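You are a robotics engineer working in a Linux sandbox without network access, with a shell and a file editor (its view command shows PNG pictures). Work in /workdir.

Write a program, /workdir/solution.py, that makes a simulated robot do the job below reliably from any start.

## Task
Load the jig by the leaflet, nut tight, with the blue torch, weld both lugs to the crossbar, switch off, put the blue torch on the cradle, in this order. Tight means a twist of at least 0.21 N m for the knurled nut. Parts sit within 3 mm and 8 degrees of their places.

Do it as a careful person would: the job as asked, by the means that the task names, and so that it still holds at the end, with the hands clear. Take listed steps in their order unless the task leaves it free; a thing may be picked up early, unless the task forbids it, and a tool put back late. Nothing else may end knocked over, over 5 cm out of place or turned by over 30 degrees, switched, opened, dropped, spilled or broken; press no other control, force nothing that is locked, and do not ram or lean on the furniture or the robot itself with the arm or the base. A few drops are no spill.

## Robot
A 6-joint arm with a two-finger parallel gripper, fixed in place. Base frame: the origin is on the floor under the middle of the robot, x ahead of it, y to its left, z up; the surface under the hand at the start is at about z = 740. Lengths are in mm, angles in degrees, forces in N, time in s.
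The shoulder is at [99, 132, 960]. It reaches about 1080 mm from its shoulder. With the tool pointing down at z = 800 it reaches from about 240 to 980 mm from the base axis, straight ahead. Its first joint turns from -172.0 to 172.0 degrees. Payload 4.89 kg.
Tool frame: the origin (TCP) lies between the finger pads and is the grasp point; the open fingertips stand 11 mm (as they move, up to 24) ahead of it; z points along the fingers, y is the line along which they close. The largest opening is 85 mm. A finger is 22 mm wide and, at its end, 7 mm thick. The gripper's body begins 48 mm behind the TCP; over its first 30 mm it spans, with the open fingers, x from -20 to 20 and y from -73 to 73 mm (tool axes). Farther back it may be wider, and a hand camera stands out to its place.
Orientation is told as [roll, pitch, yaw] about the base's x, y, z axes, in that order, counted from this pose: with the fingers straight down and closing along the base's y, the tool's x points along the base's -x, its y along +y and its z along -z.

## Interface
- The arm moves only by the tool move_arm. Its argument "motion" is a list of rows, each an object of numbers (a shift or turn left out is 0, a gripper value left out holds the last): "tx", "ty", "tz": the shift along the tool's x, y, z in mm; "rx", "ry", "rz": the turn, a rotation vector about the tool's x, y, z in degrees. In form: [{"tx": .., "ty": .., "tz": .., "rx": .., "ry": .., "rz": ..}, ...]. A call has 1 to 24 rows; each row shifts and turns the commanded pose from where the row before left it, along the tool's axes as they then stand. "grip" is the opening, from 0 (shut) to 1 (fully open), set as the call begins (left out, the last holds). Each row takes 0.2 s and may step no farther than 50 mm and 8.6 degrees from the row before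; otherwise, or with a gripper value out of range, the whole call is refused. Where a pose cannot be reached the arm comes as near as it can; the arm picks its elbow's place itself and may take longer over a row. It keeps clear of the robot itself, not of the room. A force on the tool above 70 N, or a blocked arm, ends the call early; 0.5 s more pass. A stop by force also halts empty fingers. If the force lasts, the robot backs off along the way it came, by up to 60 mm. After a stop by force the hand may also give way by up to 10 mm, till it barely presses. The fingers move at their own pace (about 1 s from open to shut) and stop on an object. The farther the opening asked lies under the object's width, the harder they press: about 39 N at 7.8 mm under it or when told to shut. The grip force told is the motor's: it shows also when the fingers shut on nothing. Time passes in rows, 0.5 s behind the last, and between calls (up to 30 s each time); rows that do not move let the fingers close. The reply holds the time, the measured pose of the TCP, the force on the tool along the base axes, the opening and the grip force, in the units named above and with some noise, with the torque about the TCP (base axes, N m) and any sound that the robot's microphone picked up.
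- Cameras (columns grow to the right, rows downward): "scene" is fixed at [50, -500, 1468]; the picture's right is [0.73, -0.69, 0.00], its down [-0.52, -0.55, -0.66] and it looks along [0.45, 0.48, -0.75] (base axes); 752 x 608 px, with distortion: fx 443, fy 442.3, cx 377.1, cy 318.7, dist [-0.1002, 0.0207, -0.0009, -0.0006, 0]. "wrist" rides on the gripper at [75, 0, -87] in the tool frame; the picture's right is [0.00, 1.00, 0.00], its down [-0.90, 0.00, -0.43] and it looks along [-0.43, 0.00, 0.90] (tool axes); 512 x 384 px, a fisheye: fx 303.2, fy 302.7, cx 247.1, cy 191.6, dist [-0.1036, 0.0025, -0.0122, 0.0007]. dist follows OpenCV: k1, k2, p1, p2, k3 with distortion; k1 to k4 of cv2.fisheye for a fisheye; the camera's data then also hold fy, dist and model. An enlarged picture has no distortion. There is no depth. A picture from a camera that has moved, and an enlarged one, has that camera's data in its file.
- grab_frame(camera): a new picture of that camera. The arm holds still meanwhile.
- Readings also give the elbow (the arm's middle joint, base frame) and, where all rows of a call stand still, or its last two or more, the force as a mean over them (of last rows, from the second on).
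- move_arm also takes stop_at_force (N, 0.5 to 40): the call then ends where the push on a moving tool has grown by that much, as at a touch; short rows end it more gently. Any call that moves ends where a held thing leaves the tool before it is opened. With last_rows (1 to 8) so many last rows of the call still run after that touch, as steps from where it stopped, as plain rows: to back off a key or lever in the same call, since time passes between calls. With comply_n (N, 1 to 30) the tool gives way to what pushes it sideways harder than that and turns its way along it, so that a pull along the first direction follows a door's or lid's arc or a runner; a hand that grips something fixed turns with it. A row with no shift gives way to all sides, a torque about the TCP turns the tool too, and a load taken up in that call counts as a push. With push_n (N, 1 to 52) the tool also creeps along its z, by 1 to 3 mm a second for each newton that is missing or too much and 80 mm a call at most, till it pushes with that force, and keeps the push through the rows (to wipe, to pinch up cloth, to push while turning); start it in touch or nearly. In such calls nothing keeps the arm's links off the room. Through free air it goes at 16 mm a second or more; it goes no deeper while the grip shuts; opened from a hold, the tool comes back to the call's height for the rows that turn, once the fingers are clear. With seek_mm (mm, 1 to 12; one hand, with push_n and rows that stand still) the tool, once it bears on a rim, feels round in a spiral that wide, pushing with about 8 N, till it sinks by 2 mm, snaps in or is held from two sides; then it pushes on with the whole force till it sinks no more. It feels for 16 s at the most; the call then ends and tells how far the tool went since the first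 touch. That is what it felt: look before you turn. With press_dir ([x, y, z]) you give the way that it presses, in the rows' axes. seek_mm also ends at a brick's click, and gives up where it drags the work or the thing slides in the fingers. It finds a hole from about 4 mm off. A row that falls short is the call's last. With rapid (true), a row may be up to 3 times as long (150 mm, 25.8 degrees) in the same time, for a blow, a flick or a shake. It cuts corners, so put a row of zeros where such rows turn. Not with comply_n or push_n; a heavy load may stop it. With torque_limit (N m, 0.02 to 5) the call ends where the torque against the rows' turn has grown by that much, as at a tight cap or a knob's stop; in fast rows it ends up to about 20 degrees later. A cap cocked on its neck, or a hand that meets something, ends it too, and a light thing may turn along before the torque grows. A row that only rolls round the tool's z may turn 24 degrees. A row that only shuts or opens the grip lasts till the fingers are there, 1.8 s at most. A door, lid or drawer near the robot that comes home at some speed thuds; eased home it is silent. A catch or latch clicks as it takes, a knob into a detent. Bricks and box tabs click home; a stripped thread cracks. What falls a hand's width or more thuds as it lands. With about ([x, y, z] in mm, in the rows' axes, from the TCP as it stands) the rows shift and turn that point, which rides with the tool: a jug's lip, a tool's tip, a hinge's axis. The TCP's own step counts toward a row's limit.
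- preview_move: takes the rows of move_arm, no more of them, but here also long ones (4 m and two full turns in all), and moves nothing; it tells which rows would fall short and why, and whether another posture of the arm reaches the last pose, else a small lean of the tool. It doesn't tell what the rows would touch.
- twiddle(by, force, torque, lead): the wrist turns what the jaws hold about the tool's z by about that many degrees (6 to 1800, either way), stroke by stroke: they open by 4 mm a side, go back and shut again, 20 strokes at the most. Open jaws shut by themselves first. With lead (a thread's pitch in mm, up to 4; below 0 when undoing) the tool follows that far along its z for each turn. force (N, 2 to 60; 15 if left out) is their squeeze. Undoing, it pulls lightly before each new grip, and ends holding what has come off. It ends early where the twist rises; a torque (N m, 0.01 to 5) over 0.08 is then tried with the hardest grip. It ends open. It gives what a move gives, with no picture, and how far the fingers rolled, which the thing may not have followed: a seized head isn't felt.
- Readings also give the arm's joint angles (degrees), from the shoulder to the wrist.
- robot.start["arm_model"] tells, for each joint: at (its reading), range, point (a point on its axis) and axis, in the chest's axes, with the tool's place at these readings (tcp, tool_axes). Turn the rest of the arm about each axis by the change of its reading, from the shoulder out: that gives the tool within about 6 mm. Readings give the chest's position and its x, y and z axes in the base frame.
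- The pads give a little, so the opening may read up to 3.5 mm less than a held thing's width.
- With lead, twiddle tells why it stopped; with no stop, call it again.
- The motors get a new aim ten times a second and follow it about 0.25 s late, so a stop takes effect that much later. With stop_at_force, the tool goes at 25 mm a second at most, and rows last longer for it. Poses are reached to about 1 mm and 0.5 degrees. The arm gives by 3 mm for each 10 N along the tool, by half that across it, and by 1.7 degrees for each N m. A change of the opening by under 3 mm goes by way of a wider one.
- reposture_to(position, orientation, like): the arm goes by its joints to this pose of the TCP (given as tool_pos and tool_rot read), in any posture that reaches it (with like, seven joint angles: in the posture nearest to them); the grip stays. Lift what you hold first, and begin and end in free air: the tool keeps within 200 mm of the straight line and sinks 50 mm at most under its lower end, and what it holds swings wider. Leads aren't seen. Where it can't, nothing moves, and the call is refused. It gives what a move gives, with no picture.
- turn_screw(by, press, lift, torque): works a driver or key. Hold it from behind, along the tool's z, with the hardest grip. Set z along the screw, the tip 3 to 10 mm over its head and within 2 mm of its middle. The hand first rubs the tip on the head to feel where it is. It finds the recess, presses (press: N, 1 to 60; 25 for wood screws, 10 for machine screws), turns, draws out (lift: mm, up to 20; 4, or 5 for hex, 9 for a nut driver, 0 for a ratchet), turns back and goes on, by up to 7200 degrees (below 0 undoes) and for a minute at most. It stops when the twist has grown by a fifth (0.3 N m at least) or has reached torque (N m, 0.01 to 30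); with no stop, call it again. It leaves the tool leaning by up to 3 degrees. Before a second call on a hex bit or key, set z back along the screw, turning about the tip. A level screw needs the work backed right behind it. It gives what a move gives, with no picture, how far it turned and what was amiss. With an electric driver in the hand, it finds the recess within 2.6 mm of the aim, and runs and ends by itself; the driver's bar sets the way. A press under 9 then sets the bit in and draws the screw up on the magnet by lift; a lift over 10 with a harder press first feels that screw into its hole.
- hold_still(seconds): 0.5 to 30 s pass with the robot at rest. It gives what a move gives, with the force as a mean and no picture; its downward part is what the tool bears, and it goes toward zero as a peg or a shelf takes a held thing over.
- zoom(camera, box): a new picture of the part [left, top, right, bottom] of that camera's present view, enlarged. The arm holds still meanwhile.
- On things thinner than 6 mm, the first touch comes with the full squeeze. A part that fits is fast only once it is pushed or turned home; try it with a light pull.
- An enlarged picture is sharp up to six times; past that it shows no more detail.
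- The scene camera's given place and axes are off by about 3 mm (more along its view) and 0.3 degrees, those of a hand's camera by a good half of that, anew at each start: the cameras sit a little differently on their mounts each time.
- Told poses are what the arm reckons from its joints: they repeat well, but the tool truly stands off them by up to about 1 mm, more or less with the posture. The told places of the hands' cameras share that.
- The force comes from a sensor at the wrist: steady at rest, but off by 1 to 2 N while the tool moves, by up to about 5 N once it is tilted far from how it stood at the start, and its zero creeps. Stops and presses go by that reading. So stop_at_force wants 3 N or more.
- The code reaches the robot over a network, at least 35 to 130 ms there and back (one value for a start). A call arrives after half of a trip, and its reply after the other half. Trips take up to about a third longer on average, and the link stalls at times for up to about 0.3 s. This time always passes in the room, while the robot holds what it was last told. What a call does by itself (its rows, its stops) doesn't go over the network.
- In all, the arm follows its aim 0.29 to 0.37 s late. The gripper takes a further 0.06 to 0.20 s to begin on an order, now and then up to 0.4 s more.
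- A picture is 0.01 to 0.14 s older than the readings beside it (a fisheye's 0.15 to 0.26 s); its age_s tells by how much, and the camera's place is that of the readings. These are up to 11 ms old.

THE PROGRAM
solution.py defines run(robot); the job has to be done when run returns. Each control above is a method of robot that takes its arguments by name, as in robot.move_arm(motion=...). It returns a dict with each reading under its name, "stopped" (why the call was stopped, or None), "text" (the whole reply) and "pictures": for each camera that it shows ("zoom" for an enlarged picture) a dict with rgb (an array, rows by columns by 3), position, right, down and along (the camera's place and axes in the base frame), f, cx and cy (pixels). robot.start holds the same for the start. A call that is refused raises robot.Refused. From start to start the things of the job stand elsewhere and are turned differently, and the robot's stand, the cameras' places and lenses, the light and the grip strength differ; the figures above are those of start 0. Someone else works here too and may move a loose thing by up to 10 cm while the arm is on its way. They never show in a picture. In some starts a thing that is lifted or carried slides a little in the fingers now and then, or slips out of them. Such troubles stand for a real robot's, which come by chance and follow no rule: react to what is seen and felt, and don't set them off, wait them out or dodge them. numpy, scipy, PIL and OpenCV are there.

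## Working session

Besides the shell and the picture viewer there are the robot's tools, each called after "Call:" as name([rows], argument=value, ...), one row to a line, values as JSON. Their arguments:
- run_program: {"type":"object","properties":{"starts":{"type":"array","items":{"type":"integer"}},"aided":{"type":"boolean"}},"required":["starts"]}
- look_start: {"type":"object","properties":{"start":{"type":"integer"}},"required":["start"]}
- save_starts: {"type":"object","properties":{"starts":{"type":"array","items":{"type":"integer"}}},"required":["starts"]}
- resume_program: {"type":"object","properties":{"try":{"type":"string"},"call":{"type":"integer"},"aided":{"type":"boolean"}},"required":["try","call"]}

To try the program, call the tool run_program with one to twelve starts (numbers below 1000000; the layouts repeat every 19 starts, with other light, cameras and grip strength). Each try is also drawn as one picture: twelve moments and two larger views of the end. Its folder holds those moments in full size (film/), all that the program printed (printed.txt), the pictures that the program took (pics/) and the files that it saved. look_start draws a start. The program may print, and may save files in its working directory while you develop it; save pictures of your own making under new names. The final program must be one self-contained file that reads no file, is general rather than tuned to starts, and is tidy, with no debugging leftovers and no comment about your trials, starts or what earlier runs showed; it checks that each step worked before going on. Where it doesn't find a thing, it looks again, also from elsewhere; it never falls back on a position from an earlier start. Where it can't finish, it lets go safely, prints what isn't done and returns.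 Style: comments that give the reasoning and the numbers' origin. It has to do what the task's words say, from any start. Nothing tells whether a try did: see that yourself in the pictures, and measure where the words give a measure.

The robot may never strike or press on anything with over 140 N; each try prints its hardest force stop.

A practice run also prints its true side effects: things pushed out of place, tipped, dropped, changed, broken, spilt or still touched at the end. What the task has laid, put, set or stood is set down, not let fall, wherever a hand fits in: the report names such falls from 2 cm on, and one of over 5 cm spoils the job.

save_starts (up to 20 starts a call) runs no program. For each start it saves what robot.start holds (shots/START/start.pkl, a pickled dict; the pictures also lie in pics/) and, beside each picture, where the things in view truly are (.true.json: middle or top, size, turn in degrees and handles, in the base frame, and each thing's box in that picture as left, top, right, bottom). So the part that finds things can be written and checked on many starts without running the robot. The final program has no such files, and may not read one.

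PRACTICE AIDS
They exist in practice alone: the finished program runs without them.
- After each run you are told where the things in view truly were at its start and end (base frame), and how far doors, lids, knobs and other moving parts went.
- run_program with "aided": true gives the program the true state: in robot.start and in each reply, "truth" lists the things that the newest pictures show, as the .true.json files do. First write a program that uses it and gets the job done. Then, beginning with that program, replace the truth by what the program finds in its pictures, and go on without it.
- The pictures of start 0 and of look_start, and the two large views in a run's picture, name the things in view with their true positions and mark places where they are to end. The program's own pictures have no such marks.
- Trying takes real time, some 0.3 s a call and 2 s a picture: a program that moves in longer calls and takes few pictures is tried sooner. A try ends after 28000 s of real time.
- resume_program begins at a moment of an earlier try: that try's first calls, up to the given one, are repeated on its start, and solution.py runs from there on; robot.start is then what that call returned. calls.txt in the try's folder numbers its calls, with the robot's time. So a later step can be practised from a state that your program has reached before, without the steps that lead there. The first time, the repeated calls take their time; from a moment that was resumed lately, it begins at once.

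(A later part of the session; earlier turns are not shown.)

```bash
cd /workdir; ls; ls dev dev/src; cat dev/build.py; cat dev/src/1_geometry.py
```

```text
dev
pics
runs
shots
solution.py
start0
dev:
build.py
cal.pkl
cal.py
core.py
data.py
jigs.pkl
lay.py
lib0.py
lib1.py
m3.py
meas.py
meas2.py
mont.py
src
viz.py

dev/src:
1_geometry.py
2_shapes.py
3_vision.py
4_search.py
5_arm.py
6_plan.py
import glob,sys
src=''.join(open(f).read() for f in sorted(glob.glob('/workdir/dev/src/[0-9]*.py')))
open('/workdir/dev/core.py','w').write(src)
if len(sys.argv)>1:
    tail=''.join(open(f).read() for f in sys.argv[1:] if f!='final')
    open('/workdir/solution.py','w').write(src+tail)
"""Load the lug jig, tighten the nut, weld both lugs, switch the torch off and put it on its cradle.

Every thing has a small 3-D model. Its edges are fitted to pictures of the hand camera to tell where it is,
and its solids tell which grips and ways are clear. Lengths are in mm, angles in degrees, forces in N.
Sizes of things were measured in calibrated close-up pictures; those of the robot come from its data sheet.
"""
import functools
import itertools
import math

import cv2
import numpy as np
from scipy.spatial.transform import Rotation

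X, Y, Z = np.eye(3)
TABLE = 740.0


class GiveUp(Exception):
    """The job can't be taken further."""


# ---------------------------------------------------------------- geometry

def vec(*numbers):
    return np.array(numbers, float)


def norm(v):
    return float(np.linalg.norm(v))


def unit(v):
    return v / (np.linalg.norm(v, axis=-1, keepdims=True) + 1e-12)


def turn(vector):
    """Rotation matrix of a rotation vector in degrees."""
    return cv2.Rodrigues(np.radians(np.asarray(vector, float)))[0]


def turn_of(R):
    return np.degrees(Rotation.from_matrix(R).as_rotvec())


def angle(a, b):
    return math.degrees(math.atan2(norm(np.cross(a, b)), a @ b))


def swing(a, b):
    """The shortest rotation that takes direction a to direction b."""
    return turn(unit(np.cross(a, b)) * angle(a, b))


def heading(v):
    return math.degrees(math.atan2(v[1], v[0]))


def wrap(degrees):
    return (degrees + 180) % 360 - 180


def grid(xs, ys, zs):
    return np.array(list(itertools.product(xs, ys, zs)), float)


def tool_down(yaw, pitch=0.0):
    """Fingers down; the camera side faces yaw + 180. A positive pitch lifts the camera side."""
    return turn(Z * yaw) @ np.diag([-1.0, 1.0, -1.0]) @ turn(Y * pitch)


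class Pose:
    def __init__(self, p=(0, 0, 0), R=np.eye(3)):
        self.p, self.R = np.array(p, float), R

    def __call__(self, points):
        return np.asarray(points, float) @ self.R.T + self.p

    def __matmul__(self, other):
        return Pose(self(other.p), self.R @ other.R)

    @property
    def inverse(self):
        return Pose(-self.R.T @ self.p, self.R.T)

    @property
    def axis(self):
        return self.R[:, 2]

    def shifted(self, by):
        return Pose(self.p + by, self.R)


class Shape:
    """Solids and edges of one rigid thing, in its own frame."""

    def __init__(self, name="", spacing=2.0):
        self.name, self.spacing = name, spacing
        self.spots = []  # points on the surface with the colour that they show
        self.solids = np.zeros((0, 16))  # centre, axes, half sizes, corner radius
        self.rods = []  # cylinders whose outline counts as an edge
        self.points = np.zeros((0, 3))
        self.tangents = np.zeros((0, 3))

    def block(self, centre, half, radius=0.0, R=np.eye(3)):
        self.solids = np.vstack([self.solids, np.r_[centre, R.ravel(), half, radius]])
        return self

    def rod(self, a, b, radius, outline=False):
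        a, b = vec(*a), vec(*b)
        if outline:
            self.rods.append((a, b, radius))
        return self.block((a + b) / 2, (radius, radius, norm(b - a) / 2), radius, swing(Z, b - a))

    def post(self, x, y, low, high, radius, outline=False):
        return self.rod((x, y, low), (x, y, high), radius, outline)

    def _edge(self, points, tangents):
        self.points = np.vstack([self.points, points])
        self.tangents = np.vstack([self.tangents, tangents])
        return self

    def _stations(self, length, least):
        n = max(least, round(length / self.spacing))
        return (np.arange(n)[:, None] + 0.5) / n

    def line(self, *corners):
        for a, b in zip(np.array(corners, float), np.array(corners, float)[1:]):
            t = self._stations(norm(b - a), 2)
            self._edge(a + t * (b - a), unit(b - a) + 0 * t)
        return self

    def circle(self, centre, radius, first=0, sweep=360, R=np.eye(3)):
        a = np.radians(first + sweep * self._stations(math.radians(sweep) * radius, sweep // 20))
        x, y = R[:, 0], R[:, 1]
        return self._edge(centre + radius * (np.cos(a) * x + np.sin(a) * y), np.cos(a) * y - np.sin(a) * x)

    def frame(self, centre, hx, hy, corner=0.0):
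        """The straight stretches of a level rectangle."""
        for side in (1, -1):
            self.line(centre + vec(corner - hx, side * hy, 0), centre + vec(hx - corner, side * hy, 0))
            self.line(centre + vec(side * hx, corner - hy, 0), centre + vec(side * hx, hy - corner, 0))
        return self

    def paint(self, colour, points):
        self.spots += [(colour, vec(*point)) for point in points]
        return self

    @property
    def radius(self):
        return float(np.linalg.norm(self.points, axis=1).max())

    def bulk(self, spacing):
        """Points all through the solids."""
        points = []
        for row in self.solids:
            half, radius = row[12:15], row[15]
            q = grid(*(np.linspace(-h, h, math.ceil(2 * h / spacing) + 1) for h in half))
            core = np.clip(q[:, :2], radius - half[:2], half[:2] - radius)
            out = q[:, :2] - core
            q[:, :2] = core + unit(out) * np.minimum(np.linalg.norm(out, axis=1, keepdims=True), radius)
            points.append(q @ row[3:12].reshape(3, 3).T + row[:3])
        return np.vstack(points)

    def edges(self, eye):
        """Points and directions of all edges, with the outlines that the rods show to an eye there."""
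        points, tangents = [self.points], [self.tangents]
        for a, b, radius in self.rods:
            along = unit(b - a)
            out = eye - a - (eye - a) @ along * along
            if norm(out) > max(2 * radius, 0.12 * norm(eye - a)):
                t, sine = self._stations(norm(b - a), 2), radius / norm(out)
                for side in (1, -1):
                    normal = sine * unit(out) + side * math.sqrt(1 - sine ** 2) * np.cross(along, unit(out))
                    points.append(a + t * (b - a) + radius * normal)
                    tangents.append(along + 0 * t)
        return np.vstack(points), np.vstack(tangents)


class Solids:
    """The solids of some (shape, pose) pairs in one frame."""

    def __init__(self, placed):
        rows = [np.zeros((0, 16))]
        for shape, pose in placed:
            s = shape.solids
            rows.append(np.c_[pose(s[:, :3]), (pose.R @ s[:, 3:12].reshape(-1, 3, 3)).reshape(-1, 9), s[:, 12:]])
        self.rows = np.vstack(rows)

    @staticmethod
    def _distances(rows, points):
        q = np.abs((points - rows[:, None, :3]) @ rows[:, 3:12].reshape(-1, 3, 3)) - rows[:, None, 12:15]
        radius = rows[:, 15:]
        x, y, z = q[..., 0] + radius, q[..., 1] + radius, q[..., 2]
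        side = np.hypot(np.maximum(x, 0), np.maximum(y, 0)) + np.minimum(np.maximum(x, y), 0) - radius
        return np.hypot(np.maximum(side, 0), np.maximum(z, 0)) + np.minimum(np.maximum(side, z), 0)

    def distance(self, points, within=20.0):
        """Signed distance of each point from the nearest solid, told up to `within`."""
        points = np.atleast_2d(points)
        middle = (points.min(0) + points.max(0)) / 2
        reach = np.linalg.norm(points - middle, axis=1).max() + within
        near = self.rows[self._distances(self.rows, middle[None])[:, 0] < reach]
        return self._distances(near, points).min(0, initial=within)

    def hide(self, points, eye):
        """Which points are out of the eye's sight. The 3 mm steps are finer than the thinnest peg."""
        steps = np.arange(1.5, min(150, np.linalg.norm(eye - points, axis=1).min() - 5), 3)
        rays = points[:, None] + unit(eye - points)[:, None] * steps[:, None]
        return (self.distance(rays.reshape(-1, 3), 0).reshape(len(points), -1) < -0.2).any(1)
```

```bash
cd /workdir; cat dev/src/2_shapes.py
```

```text
# ---------------------------------------------------------------- the hand

def fingertip(opening):
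    """How far the fingertips stand ahead of the TCP: the fingers swing on links 57.5 long."""
    return math.sqrt(57.5 ** 2 - (opening / 2 - 5.7) ** 2) - 33


def finger_shape(opening):
    half, tip, fingers = opening / 2, fingertip(opening), Shape()
    for side in (1, -1):
        fingers.block((0, side * (half + 3.5), tip - 5), (11, 3.5, 5))
        fingers.block((0, side * (half + 6.5), tip - 27.5), (11, 6.5, 17.5))
    return fingers


def palm_shape(opening):
    half, tip, palm = opening / 2, fingertip(opening), Shape().block((0, 0, -63), (20, 40, 15))
    for side in (1, -1):
        palm.block((0, side * (half + 17), tip - 58.5), (14, 17, 16.5))
        palm.block((0, side * (half + 10), tip - 58.5), (19.5, 10, 14))
    return palm


@functools.lru_cache(None)
def hand_points(opening):
    return np.vstack([finger_shape(opening).bulk(5.6), palm_shape(opening).bulk(10)])


# Balls (x, y, z, radius) round the gripper's body, the wrist and the camera with its bracket.
HAND_BALLS = np.array([(0, 0, -112, 44), (0, 0, -145, 46), (0, 0, -190, 50), (75, 0, -92, 33), (50, 0, -115, 25)])


# ---------------------------------------------------------------- the things

def ring(radius, z, count=8):
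    return [turn(Z * 360 * k / count) @ vec(radius, 0, z) for k in range(count)]


def jig_shape():
    """Origin on the plate between the yellow rings; x away from the label, y toward the stud."""
    jig = Shape("jig", 4).block((0, 5, -8), (125, 90, 8), 8).frame(vec(0, 5, 0), 125, 90, 12)
    for side in (1, -1):
        jig.circle(vec(85 * side, 0, 0), 11.3).circle(vec(85 * side, 0, 0), 5.9)
        jig.post(45 * side, -43.3, 0, 30, 5).post(112 * side, 80, 0, 6, 7.5).post(112 * side, -71, 0, 6, 7.5)
        jig.block((15.2 * side, 74, 50), (2.3, 7, 4))
    return jig.post(0, 38, 0, 76, 4).block((0, 74, 23), (17.5, 7, 23)).post(113, -40, 0, 10, 9)


def board_shape(name, hx, hy, pegs):
    board = Shape(name, 8).block((0, 0, -6), (hx, hy, 6), 8).frame(vec(0, 0, 0), hx, hy, 10)
    for x, y, radius, height in pegs:
        board.post(x, y, 0, height, radius)
    return board.paint("blue", grid(np.linspace(8 - hx, hx - 8, 6), (8 - hy, hy - 8), [0]))


def pin_board_shape():
    pegs = [(-15, -80, 12, 16), (50, -80, 12, 16), (-15, 0, 5.5, 13), (50, 0, 5.5, 13), (-60, 80, 3.5, 11)]
    board = board_shape("pin board", 95, 120, pegs)
    for x in (-15, 50):
        board.circle(vec(x, -80, 16), 11.7)
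    return board.block((10, 80, 3.5), (4, 18, 3.5)).block((60, 80, 3.5), (4, 18, 3.5))


def lug_board_shape():
    board = board_shape("lug board", 142.5, 40, [(x, 0, 4.7, 13) for x in (-107.5, -47.5, 22.5, 102.5)])
    for x in (-107.5, -47.5):
        board.circle(vec(x, 0, 13), 4.3)
    return board.post(22.5, 0, 0, 7, 12).post(102.5, 0, 0, 7, 12)


def leaflet_shape():
    """A card 420 wide that leans back on a strut; the origin is the middle of its lower edge."""
    up = unit(vec(0, 193, 265))
    leaflet = Shape("leaflet", 8).line(*grid((-210, 210), [0], [1]))
    for x in (-210, 210):
        leaflet.line(vec(x, 0, 0), vec(x, 0, 0) + 80 * up)
    leaflet.block(164 * up + vec(0, 2, -2), (210, 2, 164), R=swing(Z, up)).block((0, 160, 100), (210, 10, 100))
    leaflet.block(82 * up + vec(0, 22, -16), (210, 25, 82), R=swing(Z, up)).block((0, 100, 0), (210, 95, 7))
    return leaflet.paint("shiny", grid(np.linspace(-200, 200, 6), [0], [0]) + 8 * up)


WIRE_TIP = vec(157.5, 0, -78)
NOZZLE = turn(Y * 50) @ X
BUTTON = vec(46, 0, 25)


def torch_shape():
    """Origin in the middle of the handle; x toward the nozzle, z toward the button."""
    torch = Shape("torch", 4).block((0, 0, 0), (16, 15, 65), 8, turn(Y * 90))
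    for _, y, z in grid([0], (-7, 7), (-8, 8)):
        torch.rods.append((vec(-54, y, z), vec(54, y, z), 8))
    torch.block(BUTTON - 5 * Z, (10.5, 9.5, 4)).frame(BUTTON - 1.5 * Z, 10.8, 9.8, 3)
    torch.rod((65, 0, 0), (73.5, 0, 0), 9).circle(vec(73.5, 0, 0), 9.5, R=turn(Y * 90))
    torch.rod((73.5, 0, 0), (85, 0, 0), 6, True).rod((85, 0, 0), (94, 0, -2), 5.5)
    for back, front, radius in ((92, 62, 6), (62, 32, 9), (16, 8, 2.3)):
        torch.rod(WIRE_TIP - back * NOZZLE, WIRE_TIP - front * NOZZLE, radius, True)
    for back in (62, 32):
        torch.circle(WIRE_TIP - back * NOZZLE, 9, R=swing(Z, NOZZLE))
    torch.rod(WIRE_TIP - 32 * NOZZLE, WIRE_TIP - 16 * NOZZLE, 6).rod((-65, 0, 0), (-105, 0, 0), 11)
    return torch.paint("blue", grid(range(-50, 30, 15), [0], [16])).paint("red", BUTTON + ring(5, 0, 4))


def cradle_shape():
    """In the frame of the torch that rests on it, with the lead's first stretch and the welder behind."""
    cradle = Shape("cradle").block((0, 0, -93.5), (75, 36, 1.5))
    for x in (-50, 50):
        cradle.block((x, 0, -55), (6, 20, 39))
        for y in (-21.5, 21.5):
            cradle.block((x, y, -9), (5, 4.5, 8))
    return cradle.rod((-105, 0, 0), (-240, 50, -85), 12).block((-45, -350, 70), (120, 160, 165))


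class Part(Shape):
    """A part to be loaded. Its origin is its middle and z its bore.

    width: between the pads, which close along y. rests: the turns from upright in which it may be found.
    likes: the turns that leave it looking the same.
    """

    def __init__(self, name, count, width, rests=(), likes=(), round=False, spacing=2.0):
        super().__init__(name, spacing)
        self.count, self.width, self.round = count, width, round
        self.flank = self.bites = self.full = None
        self.rests = [np.eye(3)] + [turn(r) for r in rests]
        self.likes = [np.eye(3)] + [turn(r) for r in likes]

    def gripped(self, flank, full, xs, zs):
        """flank: points that the pads can press on; `full` of them make a sure grip. The fingertips go to (x, z)."""
        self.flank, self.full, self.bites = flank, full, grid(xs, [0], zs)
        return self

    def body(self):
        """Points all through the part, but for its bore."""
        points = self.bulk(10 if self.radius > 60 else 5)
        return points[np.hypot(points[:, 0], points[:, 1]) > 5.5]


def pin_shape():
    pin = Part("pin", 2, 12, rests=[X * 99.5], round=True)
    pin.post(0, 0, -34.5, -23, 6, True).post(0, 0, -23, -17, 15).post(0, 0, -17, 33.5, 6, True).post(0, 0, 33, 37.5, 4)
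    pin.circle(Z * -17, 14.5).circle(Z * -22.5, 15).circle(Z * 37.5, 4).circle(Z * -37.5, 4.3)
    pin.gripped(grid([0], [0], range(-16, 34)), 28, [0], (5, -3, -9, 13))
    return pin.paint("grey", ring(10.5, -17) + [Z * 37.5]).paint("shiny", grid([0], [5.5], (-29, 0, 10, 20)))


def bush_shape():
    bush = Part("bush", 2, 19, rests=[X * 90], likes=[X * 180], round=True).post(0, 0, -24, 24, 9.5, True)
    for end in (25, -25):
        bush.circle(Z * end, 8.4).circle(Z * end, 6.3).circle(Z * end * 0.952, 9.5)
    bush.gripped(grid([0], [0], range(-24, 24)), 25, [0], (-2, -9, 6, 13))
    return bush.paint("grey", ring(7.5, 25)).paint("shiny", grid([0], [9], (-15, 0, 15)))


def spacer_shape():
    spacer = Part("spacer", 2, 28, rests=[X * 30, X * 55, X * 90], likes=[X * 180], round=True)
    spacer.post(0, 0, -10, 10, 14, True)
    for end in (10, -10):
        spacer.circle(Z * end, 13.7).circle(Z * end, 5.6).paint("copper", ring(10, end))
    spacer.gripped(grid([0], [0], range(-10, 10)), 16, [0], (-6.5, -3, 0))
    return spacer.paint("copper", ring(14, 3))


def nut_shape():
    nut = Part("nut", 1, 30, rests=[X * 25, X * 50, X * 90], round=True)
    nut.post(0, 0, -4, 7, 15, True).post(0, 0, -8, 8, 10).circle(Z * 8, 13.8).circle(Z * 8, 4.3).circle(Z * -4, 15)
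    nut.gripped(grid([0], [0], range(-4, 7)), 11, [0], (-4.5, -2, 0))
    return nut.paint("brass", ring(9, 8) + ring(15, 2))


def lug_shape():
    """Its flat side faces -x."""
    lug = Part("lug", 2, 44, likes=[X * 180], spacing=3).post(0, 0, -4, 4, 22).block((-11.5, 0, 0), (11.5, 22, 4))
    for z in (4, -4):
        lug.line((0, 22, z), (-23, 22, z), (-23, -22, z), (0, -22, z)).circle(Z * z, 22.3, -90, 180).circle(Z * z, 5.5)
    lug.gripped(grid(range(-19, 0, 3), [0], np.arange(-3.5, 4)), 56, [-9], (-6, -2))
    return lug.paint("grey", ring(15, 4))


def strap_shape():
    strap = Part("strap", 1, 24, likes=[X * 180, Y * 180, Z * 180], spacing=3)
    strap.block((0, 0, 0), (42, 12, 5), 2)
    for z in (5, -5):
        strap.frame(Z * z, 41.7, 11.7, 3).circle(Z * z, 4.5).paint("red", grid((-32, -16, 16, 32), (-6, 6), [z]))
    strap.gripped(grid(range(-40, 41, 4), [0], np.arange(-4.5, 5)), 50, (0, 8, -8), (-7, -3))
    return strap.paint("red", grid((-32, -16, 16, 32), (-12, 12), [0]))


def bar_shape():
    bar = Part("crossbar", 1, 40, likes=[X * 180, Y * 180, Z * 180], spacing=6)
    bar.block((0, 0, 0), (110, 20, 20))
    for z in (20, -20):
        bar.frame(Z * z, 110, 19.6, 2).circle(vec(85, 0, z), 10.2).circle(vec(-85, 0, z), 10.2)
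    bar.gripped(grid(range(-60, 61, 4), [0], range(-19, 20, 2)), 55, (0, 14, -14, 21, -21, 28, -28, 42, -42), (-4, 4))
    return bar.paint("grey", grid((-50, 0, 50), (-20, 0, 20), (0, 20)))


JIG, PIN_BOARD, LUG_BOARD, LEAFLET = jig_shape(), pin_board_shape(), lug_board_shape(), leaflet_shape()
TORCH, CRADLE = torch_shape(), cradle_shape()
PIN, BUSH, BAR, SPACER = pin_shape(), bush_shape(), bar_shape(), spacer_shape()
LUG, STRAP, NUT = lug_shape(), strap_shape(), nut_shape()

# The leaflet's order. Each step: the part, its place in the jig, and how far it sinks once it is over its guide.
# The crossbar has 0.7 of play on the bushes and goes to the far side of it, to leave room for the lugs.
STEPS = ([(PIN, Pose((u, 0, 23)), 14.5) for u in (-85, 85)]
         + [(BUSH, Pose((u, 0, 31)), 55) for u in (-85, 85)]
         + [(BAR, Pose((0, 0.3, 26)), 55)]
         + [(SPACER, Pose((u, -43.3, 10)), 30) for u in (-45, 45)]
         + [(LUG, Pose((u, -43.3, 24), turn(Z * -90)), 10) for u in (-45, 45)]
         + [(STRAP, Pose((0, 38, 51), turn(Z * 90)), 30)]
         + [(NUT, Pose((0, 38, 72)), 12)])
```

```bash
cd /workdir; cat dev/src/3_vision.py dev/src/4_search.py
```

```text
# ---------------------------------------------------------------- seeing

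# The hand camera on its mount, in the tool's frame (columns: right, down, along).
CAMERA = Pose((75, 0, -87.4), turn(Y * -25.55) @ turn(Z * 90))
CLEAR_EDGE = 0.04  # relative step of brightness per pixel that stands well above the grain


def pixels(lens, q):
    """Where points given in a camera's frame fall in its picture."""
    x = q[:, :2] / np.maximum(q[:, 2:], 1.0)
    r = np.linalg.norm(x, axis=1, keepdims=True) + 1e-9
    if lens.get("model") == "fisheye":
        a = np.arctan(r)
        x = x / r * a * np.polyval(np.r_[lens["dist"][::-1], 1], a * a)
    elif "dist" in lens:
        x = x * np.polyval(np.r_[lens["dist"][1::-1], 1], np.minimum(r * r, 3))
    return x * (lens["f"], lens.get("fy", lens["f"])) + (lens["cx"], lens["cy"])


def sample(image, uv):
    uv = uv.astype(np.float32)
    return cv2.remap(image, uv[..., 0], uv[..., 1], cv2.INTER_LINEAR)


def structure(rgb, blur):
    """Structure tensor of the colours, relative to the brightness round about: alike in bright and dim light."""
    image = cv2.GaussianBlur(rgb.astype(np.float32), (0, 0), blur)
    level = cv2.GaussianBlur(image, (0, 0), 4) + 20
    gx, gy = (cv2.Sobel(image, cv2.CV_32F, i, 1 - i, scale=0.125) / level for i in (1, 0))
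    return np.dstack([(gx * gx).mean(2), (gx * gy).mean(2), (gy * gy).mean(2)])


def edge_strength(tensor, nx, ny):
    """How much more the picture changes along the normal (nx, ny) than across it."""
    xx, xy, yy = tensor[..., 0], tensor[..., 1], tensor[..., 2]
    along = np.maximum(xx * nx * nx + 2 * xy * nx * ny + yy * ny * ny, 0)
    return np.maximum(np.sqrt(along) - 1.5 * np.sqrt(np.maximum(xx + yy - along, 0)), 0)


class Picture:
    def __init__(self, data, tool_position=None, opening=85.0, mount=CAMERA):
        """With tool_position it is the hand camera's; then its place follows from the tool's and the mount."""
        self.rgb, self.lens, self.opening = data["rgb"], data, opening
        axes = Rotation.from_matrix(np.c_[data["right"], data["down"], data["along"]]).as_matrix()
        self.camera = Pose(data["position"], axes)
        self.tensor = structure(self.rgb, 1.0)
        self.dim = np.percentile(self.rgb.max(2), 30) / 255  # about the brightness of the dark table
        self.tool = None
        if tool_position is not None:
            self.tool = Pose(tool_position, axes @ CAMERA.R.T)
            self.camera = self.tool @ mount

    def project(self, points):
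        return pixels(self.lens, self.camera.inverse(np.atleast_2d(points)))

    def pixel(self, point):
        """The size of a pixel there, in mm."""
        return norm(point - self.camera.p) / self.lens["f"]

    def shows(self, points, margin=4):
        uv = self.project(points)
        return ((uv > margin) & (uv < vec(*self.rgb.shape[1::-1]) - margin)).all(1)

    def plan(self, low, size, z, step):
        """The plane at height z as seen from above, from corner `low` on, and which of it is in view."""
        x, y = np.meshgrid(*(low[i] + step * np.arange(size[i]) for i in (0, 1)))
        points = np.c_[x.ravel(), y.ravel(), np.full(x.size, z)]
        return sample(self.rgb, self.project(points).reshape(*x.shape, 2)), self.shows(points).reshape(x.shape)


class Sighting:
    """The edges of a shape that one picture should show, about where the shape is thought to be."""

    def __init__(self, picture, shape, pose, others):
        self.picture = picture
        eye = picture.camera.p
        points, tangents = shape.edges(pose.inverse(eye))
        keep = picture.shows(pose(points))
        if keep.any():
            keep[keep] = ~Solids([(shape, pose)]).hide(pose(points[keep]), eye)
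        self.own = max(1, keep.sum())
        if keep.any():
            hand = [(make(picture.opening), picture.tool) for make in (finger_shape, palm_shape)]
            keep[keep] = ~Solids(list(others) + hand).hide(pose(points[keep]), eye)
        self.points, self.tangents = points[keep], tangents[keep]

    def profiles(self, pose, reach):
        """Edge strength within `reach` mm across each edge; also the offsets in mm, and the planes' normals."""
        picture, points, tangents = self.picture, pose(self.points), self.tangents @ pose.R.T
        rays = points - picture.camera.p
        normals = unit(np.cross(tangents, rays))
        uv = picture.project(points)
        along = unit(picture.project(points + 0.1 * tangents) - uv)
        across = np.c_[-along[:, 1], along[:, 0]]
        per_mm = ((picture.project(points + 0.1 * normals) - uv) * across).sum(1) * 10
        width = max(reach * np.median(np.abs(per_mm)), 1.0)
        steps = np.linspace(-width, width, 2 * math.ceil(2 * width) + 1)
        tensor = sample(picture.tensor, uv[:, None] + across[:, None] * steps[:, None])
        return edge_strength(tensor, across[:, :1], across[:, 1:]), steps / per_mm[:, None], normals

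    def match(self, pose, reach, nearest=False):
        """For each edge point: how far along its normal the likeliest edge lies, and how much that counts."""
        strength, offsets, normals = self.profiles(pose, 1.3 * reach)
        before, at, after = strength[:, :-2], strength[:, 1:-1], strength[:, 2:]
        t = np.linspace(-1, 1, strength.shape[1])[1:-1]
        worth = np.sqrt(np.minimum(at, CLEAR_EDGE) if nearest else at) * (1 - 0.7 * t * t)
        worth *= (at >= before) & (at > after)
        i, k = np.arange(len(worth)), worth.argmax(1)
        a, b, c = before[i, k], at[i, k], after[i, k]
        between = np.clip(0.5 * (a - c) / np.minimum(a - 2 * b + c, -1e-6), -0.5, 0.5)
        offset = offsets[i, k + 1] + between * (offsets[:, 1] - offsets[:, 0])
        return offset, np.minimum(b / CLEAR_EDGE, 1) ** 2 * (worth[i, k] > 0), normals

    def score(self, pose):
        """The share of the edges that the picture bears out, 0 to 1."""
        tolerance = max(0.5, 0.8 * self.picture.pixel(pose.p))
        offset, weight, _ = self.match(pose, 2 * tolerance, nearest=True)
        return float((np.sqrt(weight) * np.clip(2 - np.abs(offset) / tolerance, 0, 1)).mean())


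def sightings(shape, pose, pictures, others):
    seen = [Sighting(picture, shape, pose, others) for picture in pictures]
    return [s for s in seen if len(s.points) >= max(12, 0.3 * s.own)]


def equations(seen, pose, reach):
    """Weighted linear equations for a small shift and turn (radians, about its origin) of a shape."""
    for s in seen:
        offset, weight, normals = s.match(pose, reach)
        points = pose(s.points)
        pixel = s.picture.pixel(pose.p)
        # The errors within a picture go together, so a whole picture counts like one fine measurement.
        weight = np.sqrt(weight / (1 + (offset / max(reach / 2, pixel)) ** 2) / len(offset)) / (0.03 + 0.15 * pixel)
        yield s, points, normals * weight[:, None], offset * weight


def fit(shape, pose, pictures, others=(), slack=(5, 5, 1, 1, 1, 10), axes=np.eye(3), reaches=(3, 1.5, 0.8)):
    """Fit a shape to pictures. `slack`: how far its place and turn may be off along and about `axes`.

    Returns the pose and the share of its edges that the pictures bear out.
    """
    prior = np.kron(np.eye(2), axes.T) / np.r_[slack[:3], np.radians(slack[3:])][:, None]
    start = pose
    for reach in reaches:
        seen = sightings(shape, pose, pictures, others)
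        if not seen:
            return pose, 0.0
        for _ in range(3):
            A = [prior]
            b = [prior @ np.r_[start.p - pose.p, np.radians(turn_of(start.R @ pose.R.T))]]
            for _, points, normals, offset in equations(seen, pose, reach):
                A.append(np.c_[normals, np.cross(points - pose.p, normals)])
                b.append(offset)
            step = np.linalg.lstsq(np.vstack(A), np.concatenate(b), rcond=None)[0]
            pose = Pose(pose.p + step[:3], turn(np.degrees(step[3:])) @ pose.R)
    return pose, float(np.average([s.score(pose) for s in seen], weights=[len(s.points) for s in seen]))


def calibrate(shape, pose, pictures, mount):
    """Fit a level shape and the hand camera's mount together, from pictures taken all round it."""
    # The mount is told to within about 2 mm and 0.2 degrees.
    prior = np.diag(np.r_[0, 0, 0, 1e4, 1e4, 0, [1 / 3] * 3, [1 / math.radians(0.4)] * 3])
    for reach in (6, 4, 2, 1.2, 0.8):
        seen = sightings(shape, pose, pictures, ())
        for _ in range(3):
            A = [prior]
            b = [prior @ np.r_[[0] * 6, CAMERA.p - mount.p, np.radians(turn_of(CAMERA.R @ mount.R.T))]]
            for s, points, normals, offset in equations(seen, pose, reach):
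                R, eye = s.picture.tool.R, s.picture.camera.p
                A.append(np.c_[normals, np.cross(points - pose.p, normals),
                               -normals @ R, -np.cross(points - eye, normals) @ R])
                b.append(offset)
            step = np.linalg.lstsq(np.vstack(A), np.concatenate(b), rcond=None)[0]
            pose = Pose(pose.p + step[:3], turn(np.degrees(step[3:6])) @ pose.R)
            mount = Pose(mount.p + step[6:9], turn(np.degrees(step[9:])) @ mount.R)
            for picture in pictures:
                picture.camera = picture.tool @ mount
    return pose, mount, min((s.score(pose) for s in seen), default=0.0)


# ---------------------------------------------------------------- searching

# Hue from, hue to, least and most saturation of the things' colours, with room for the cameras' casts.
COLOURS = {"blue": (195, 240, 0.35, 1), "red": (340, 372, 0.35, 1), "copper": (12, 40, 0.28, 1),
           "brass": (37, 80, 0.25, 1), "grey": (0, 360, 0, 0.33), "shiny": (0, 360, 0, 0.33)}
BINS = 8  # directions of edges told apart in a search
CELL = 2.0


def colour_masks(rgb, dim):
    hue, saturation, value = cv2.split(cv2.cvtColor(rgb.astype(np.float32) / 255, cv2.COLOR_RGB2HSV))
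    masks = {name: ((hue - a) % 360 <= b - a) & (saturation >= least) & (saturation <= most)
             for name, (a, b, least, most) in COLOURS.items()}
    masks["brass"] |= (hue > 45) & (hue < 100) & (saturation > 0.1) & (value > 0.92)  # in a glare
    masks["shiny"] &= value > 1.35 * dim
    return masks


def colour_share(shape, pose, pictures, others):
    """The share of a shape's visible surface that has its colour."""
    points, hits = pose([point for _, point in shape.spots]), []
    for picture in pictures:
        hidden = Solids([(shape, pose), *others]).hide(points, picture.camera.p)
        masks = colour_masks(sample(picture.rgb, picture.project(points)[None]), picture.dim)
        hits += [masks[shape.spots[i][0]][0, i] for i in np.flatnonzero(picture.shows(points) & ~hidden)]
    return float(np.mean(hits)) if hits else 0.0


class Overview:
    """Pictures laid together as seen from above, to try a shape's outline at every place at once.

    At each height the pictures agree only about the edges that truly lie at that height.
    """

    def __init__(self, pictures, centre, half):
        self.pictures = pictures
        self.low = centre[:2] - half
        self.size = (2 * np.ceil(np.asarray(half) / CELL).astype(int) * np.ones(2, int))
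        self.flat = [self._flatten(picture) for picture in pictures]
        self.layers = {}

    def _flatten(self, picture):
        """One picture on the table's plane: a map for each edge direction and colour, and its weight."""
        low = picture.camera.p[:2] - 500 + (picture.camera.axis / -picture.camera.axis[2])[:2] * 150
        rgb, inside = picture.plan(low, (1000, 1000), TABLE, 1.0)
        tensor, maps = structure(rgb, 1.0), []
        for a in np.arange(BINS) * math.pi / BINS:
            strength = edge_strength(tensor, np.float32(-math.sin(a)), np.float32(math.cos(a)))
            maps.append(cv2.dilate(strength / (strength + CLEAR_EDGE), np.ones((2, 2))))
        maps += [mask.astype(np.float32) for mask in colour_masks(rgb, picture.dim).values()]
        x, y = np.meshgrid(*(low[i] + np.arange(1000.0) - picture.camera.p[i] for i in (0, 1)))
        steep = 1 / (1 + (x * x + y * y) / (picture.camera.p[2] - TABLE) ** 2)
        weight = (cv2.erode(inside.astype(np.uint8), np.ones((5, 5))) * steep ** 3).astype(np.float32)
        return low + 0.5, [cv2.resize(m, (500, 500), interpolation=cv2.INTER_AREA)
                           for m in [m * weight for m in maps] + [weight]]

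    def layer(self, z):
        z = 4 * round(z / 4)
        if z not in self.layers:
            total = np.zeros((BINS + len(COLOURS) + 1, *self.size[::-1]), np.float32)
            for picture, (low, maps) in zip(self.pictures, self.flat):
                eye = picture.camera.p
                scale = (eye[2] - TABLE) / max(eye[2] - z, 1)
                warp = np.c_[scale * np.eye(2), (eye[:2] + (self.low - eye[:2]) * scale - low) / CELL]
                for layer, m in zip(total, maps):
                    layer += cv2.warpAffine(m, warp, tuple(map(int, self.size)),
                                            flags=cv2.INTER_LINEAR | cv2.WARP_INVERSE_MAP)
            self.layers[z] = (total[:-1] / (total[-1] + 0.01) * 255).astype(np.uint8)
        return self.layers[z]

    def _sum(self, points, channels):
        w, h = self.size
        total = np.zeros((h, w), np.uint16)
        for (x, y, z), channel in zip(points, channels):
            i, j = round(x / CELL), round(y / CELL)
            if abs(i) < w and abs(j) < h:
                part = self.layer(z)[channel, max(j, 0):h + min(j, 0), max(i, 0):w + min(i, 0)]
                total[max(-j, 0):h - max(j, 0), max(-i, 0):w - max(i, 0)] += part
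        return total / np.float32(255 * max(1, len(points)))

    def guesses(self, shape, rest, z, yaws):
        """Poses of a shape at height z, turned from upright by `rest`, the likeliest first."""
        eye, solids = 1e4 * rest[2], Solids([(shape, Pose())])
        points, tangents = shape.edges(eye)
        keep = np.flatnonzero(~solids.hide(points, eye) & (np.abs(tangents @ rest[2]) < 0.9))
        keep = keep[::len(keep) // 120 + 1]
        spots = np.array([point for _, point in shape.spots])
        shown = np.flatnonzero(~solids.hide(spots, eye))
        colours = [BINS + list(COLOURS).index(shape.spots[i][0]) for i in shown]
        tried = [Pose(Z * z, turn(Z * yaw) @ rest) for yaw in yaws]
        best, which = np.zeros(self.size[::-1], np.float32), np.zeros(self.size[::-1], int)
        for k, pose in enumerate(tried):
            t = tangents[keep] @ pose.R.T
            bins = np.round(np.arctan2(t[:, 1], t[:, 0]) * BINS / math.pi).astype(int) % BINS
            score = self._sum(pose(points[keep]), bins) * (0.2 + self._sum(pose(spots[shown]), colours))
            which[score > best] = k
            best = np.maximum(best, score)
        for _ in range(80):
            j, i = np.unravel_index(best.argmax(), best.shape)
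            if best[j, i] < 0.08:
                break
            yield tried[which[j, i]].shifted(np.r_[self.low + CELL * vec(i, j), 0])
            cv2.circle(best, (int(i), int(j)), 5, 0, -1)


def all_round(shape, sweep=360):
    """Yaws so close together that no point of the outline is over 3 mm from its place."""
    return np.linspace(0, sweep, max(12, round(math.radians(sweep) * shape.radius / 6)), endpoint=False)


def best_views(pictures, shape, pose, count=4):
    """The pictures that show most of a shape, the nearest first."""
    points = pose(shape.points[::4])
    worth = [picture.shows(points).mean() / picture.pixel(pose.p) for picture in pictures]
    return [pictures[i] for i in np.argsort(worth)[::-1][:count] if worth[i] > 0]


def confirm(shape, guess, pictures, others):
    """Fit a guess; the score joins its edges and its colour."""
    views = best_views(pictures, shape, guess)
    lean = 1 if angle(guess.axis, Z) < 5 else 10
    pose, score = fit(shape, guess, views, others, (5, 5, 2, lean, lean, 10), reaches=(4, 2, 1))
    return score and score * min(1.0, 0.2 + colour_share(shape, pose, views, others)), pose


def could_rest(part, pose, room, play):
    """Whether a part could be there: it neither cuts into anything nor hangs in the air."""
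    points = pose(part.body)
    return abs(min(room.distance(points).min(), points[:, 2].min() - TABLE)) < play


def candidates(part, overview, others, count):
    """Scored poses of a part in every way that it may rest, on the table or on a board or the jig."""
    room = Solids(others)
    for rest, floor in itertools.product(part.rests, (TABLE, TABLE + 15)):
        upright = rest[2, 2] > 0.99
        yaws = [0] if upright and part.round else all_round(part, 180 if part in (BAR, STRAP, BUSH) else 360)
        guesses = overview.guesses(part, rest, floor - (part.body @ rest[2]).min(), yaws)
        for guess in itertools.islice((g for g in guesses if could_rest(part, g, room, 5.5)), count):
            score, pose = confirm(part, guess, overview.pictures, others)
            if could_rest(part, pose, room, 4):
                yield score * (1 if upright else 0.9), part, pose


def find_jig(picture):
    """A rough pose of the jig: two yellow rings 170 apart, and the yellow label that tells its ends apart."""
    low, step = vec(-400, -1100), 1.5
    rgb = picture.plan(low, (1067, 1467), TABLE + 16, step)[0].astype(np.float32)
    yellow = (np.minimum(rgb[..., 0], rgb[..., 1]) - rgb[..., 2]) / (rgb.max(2) + 15) > 0.27
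    _, _, stats, centres = cv2.connectedComponentsWithStats(
        cv2.morphologyEx(yellow.astype(np.uint8), cv2.MORPH_CLOSE, np.ones((5, 5))))
    area = stats[:, cv2.CC_STAT_AREA] * step ** 2
    blobs = centres[(area > 120) & (area < 900)] * step + low
    found = []
    for a, b in itertools.permutations(blobs, 2):
        if abs(norm(b - a) - 170) < 8:
            pose = Pose(np.r_[(a + b) / 2, TABLE + 16], turn(Z * heading(b - a)))
            label = np.linalg.norm(blobs - pose((-112, 40, 0))[:2], axis=1).min()
            found.append((label + abs(norm(b - a) - 170), pose))
    error, pose = min(found, key=lambda f: f[0], default=(math.inf, None))
    return pose if error < 12 else None
```

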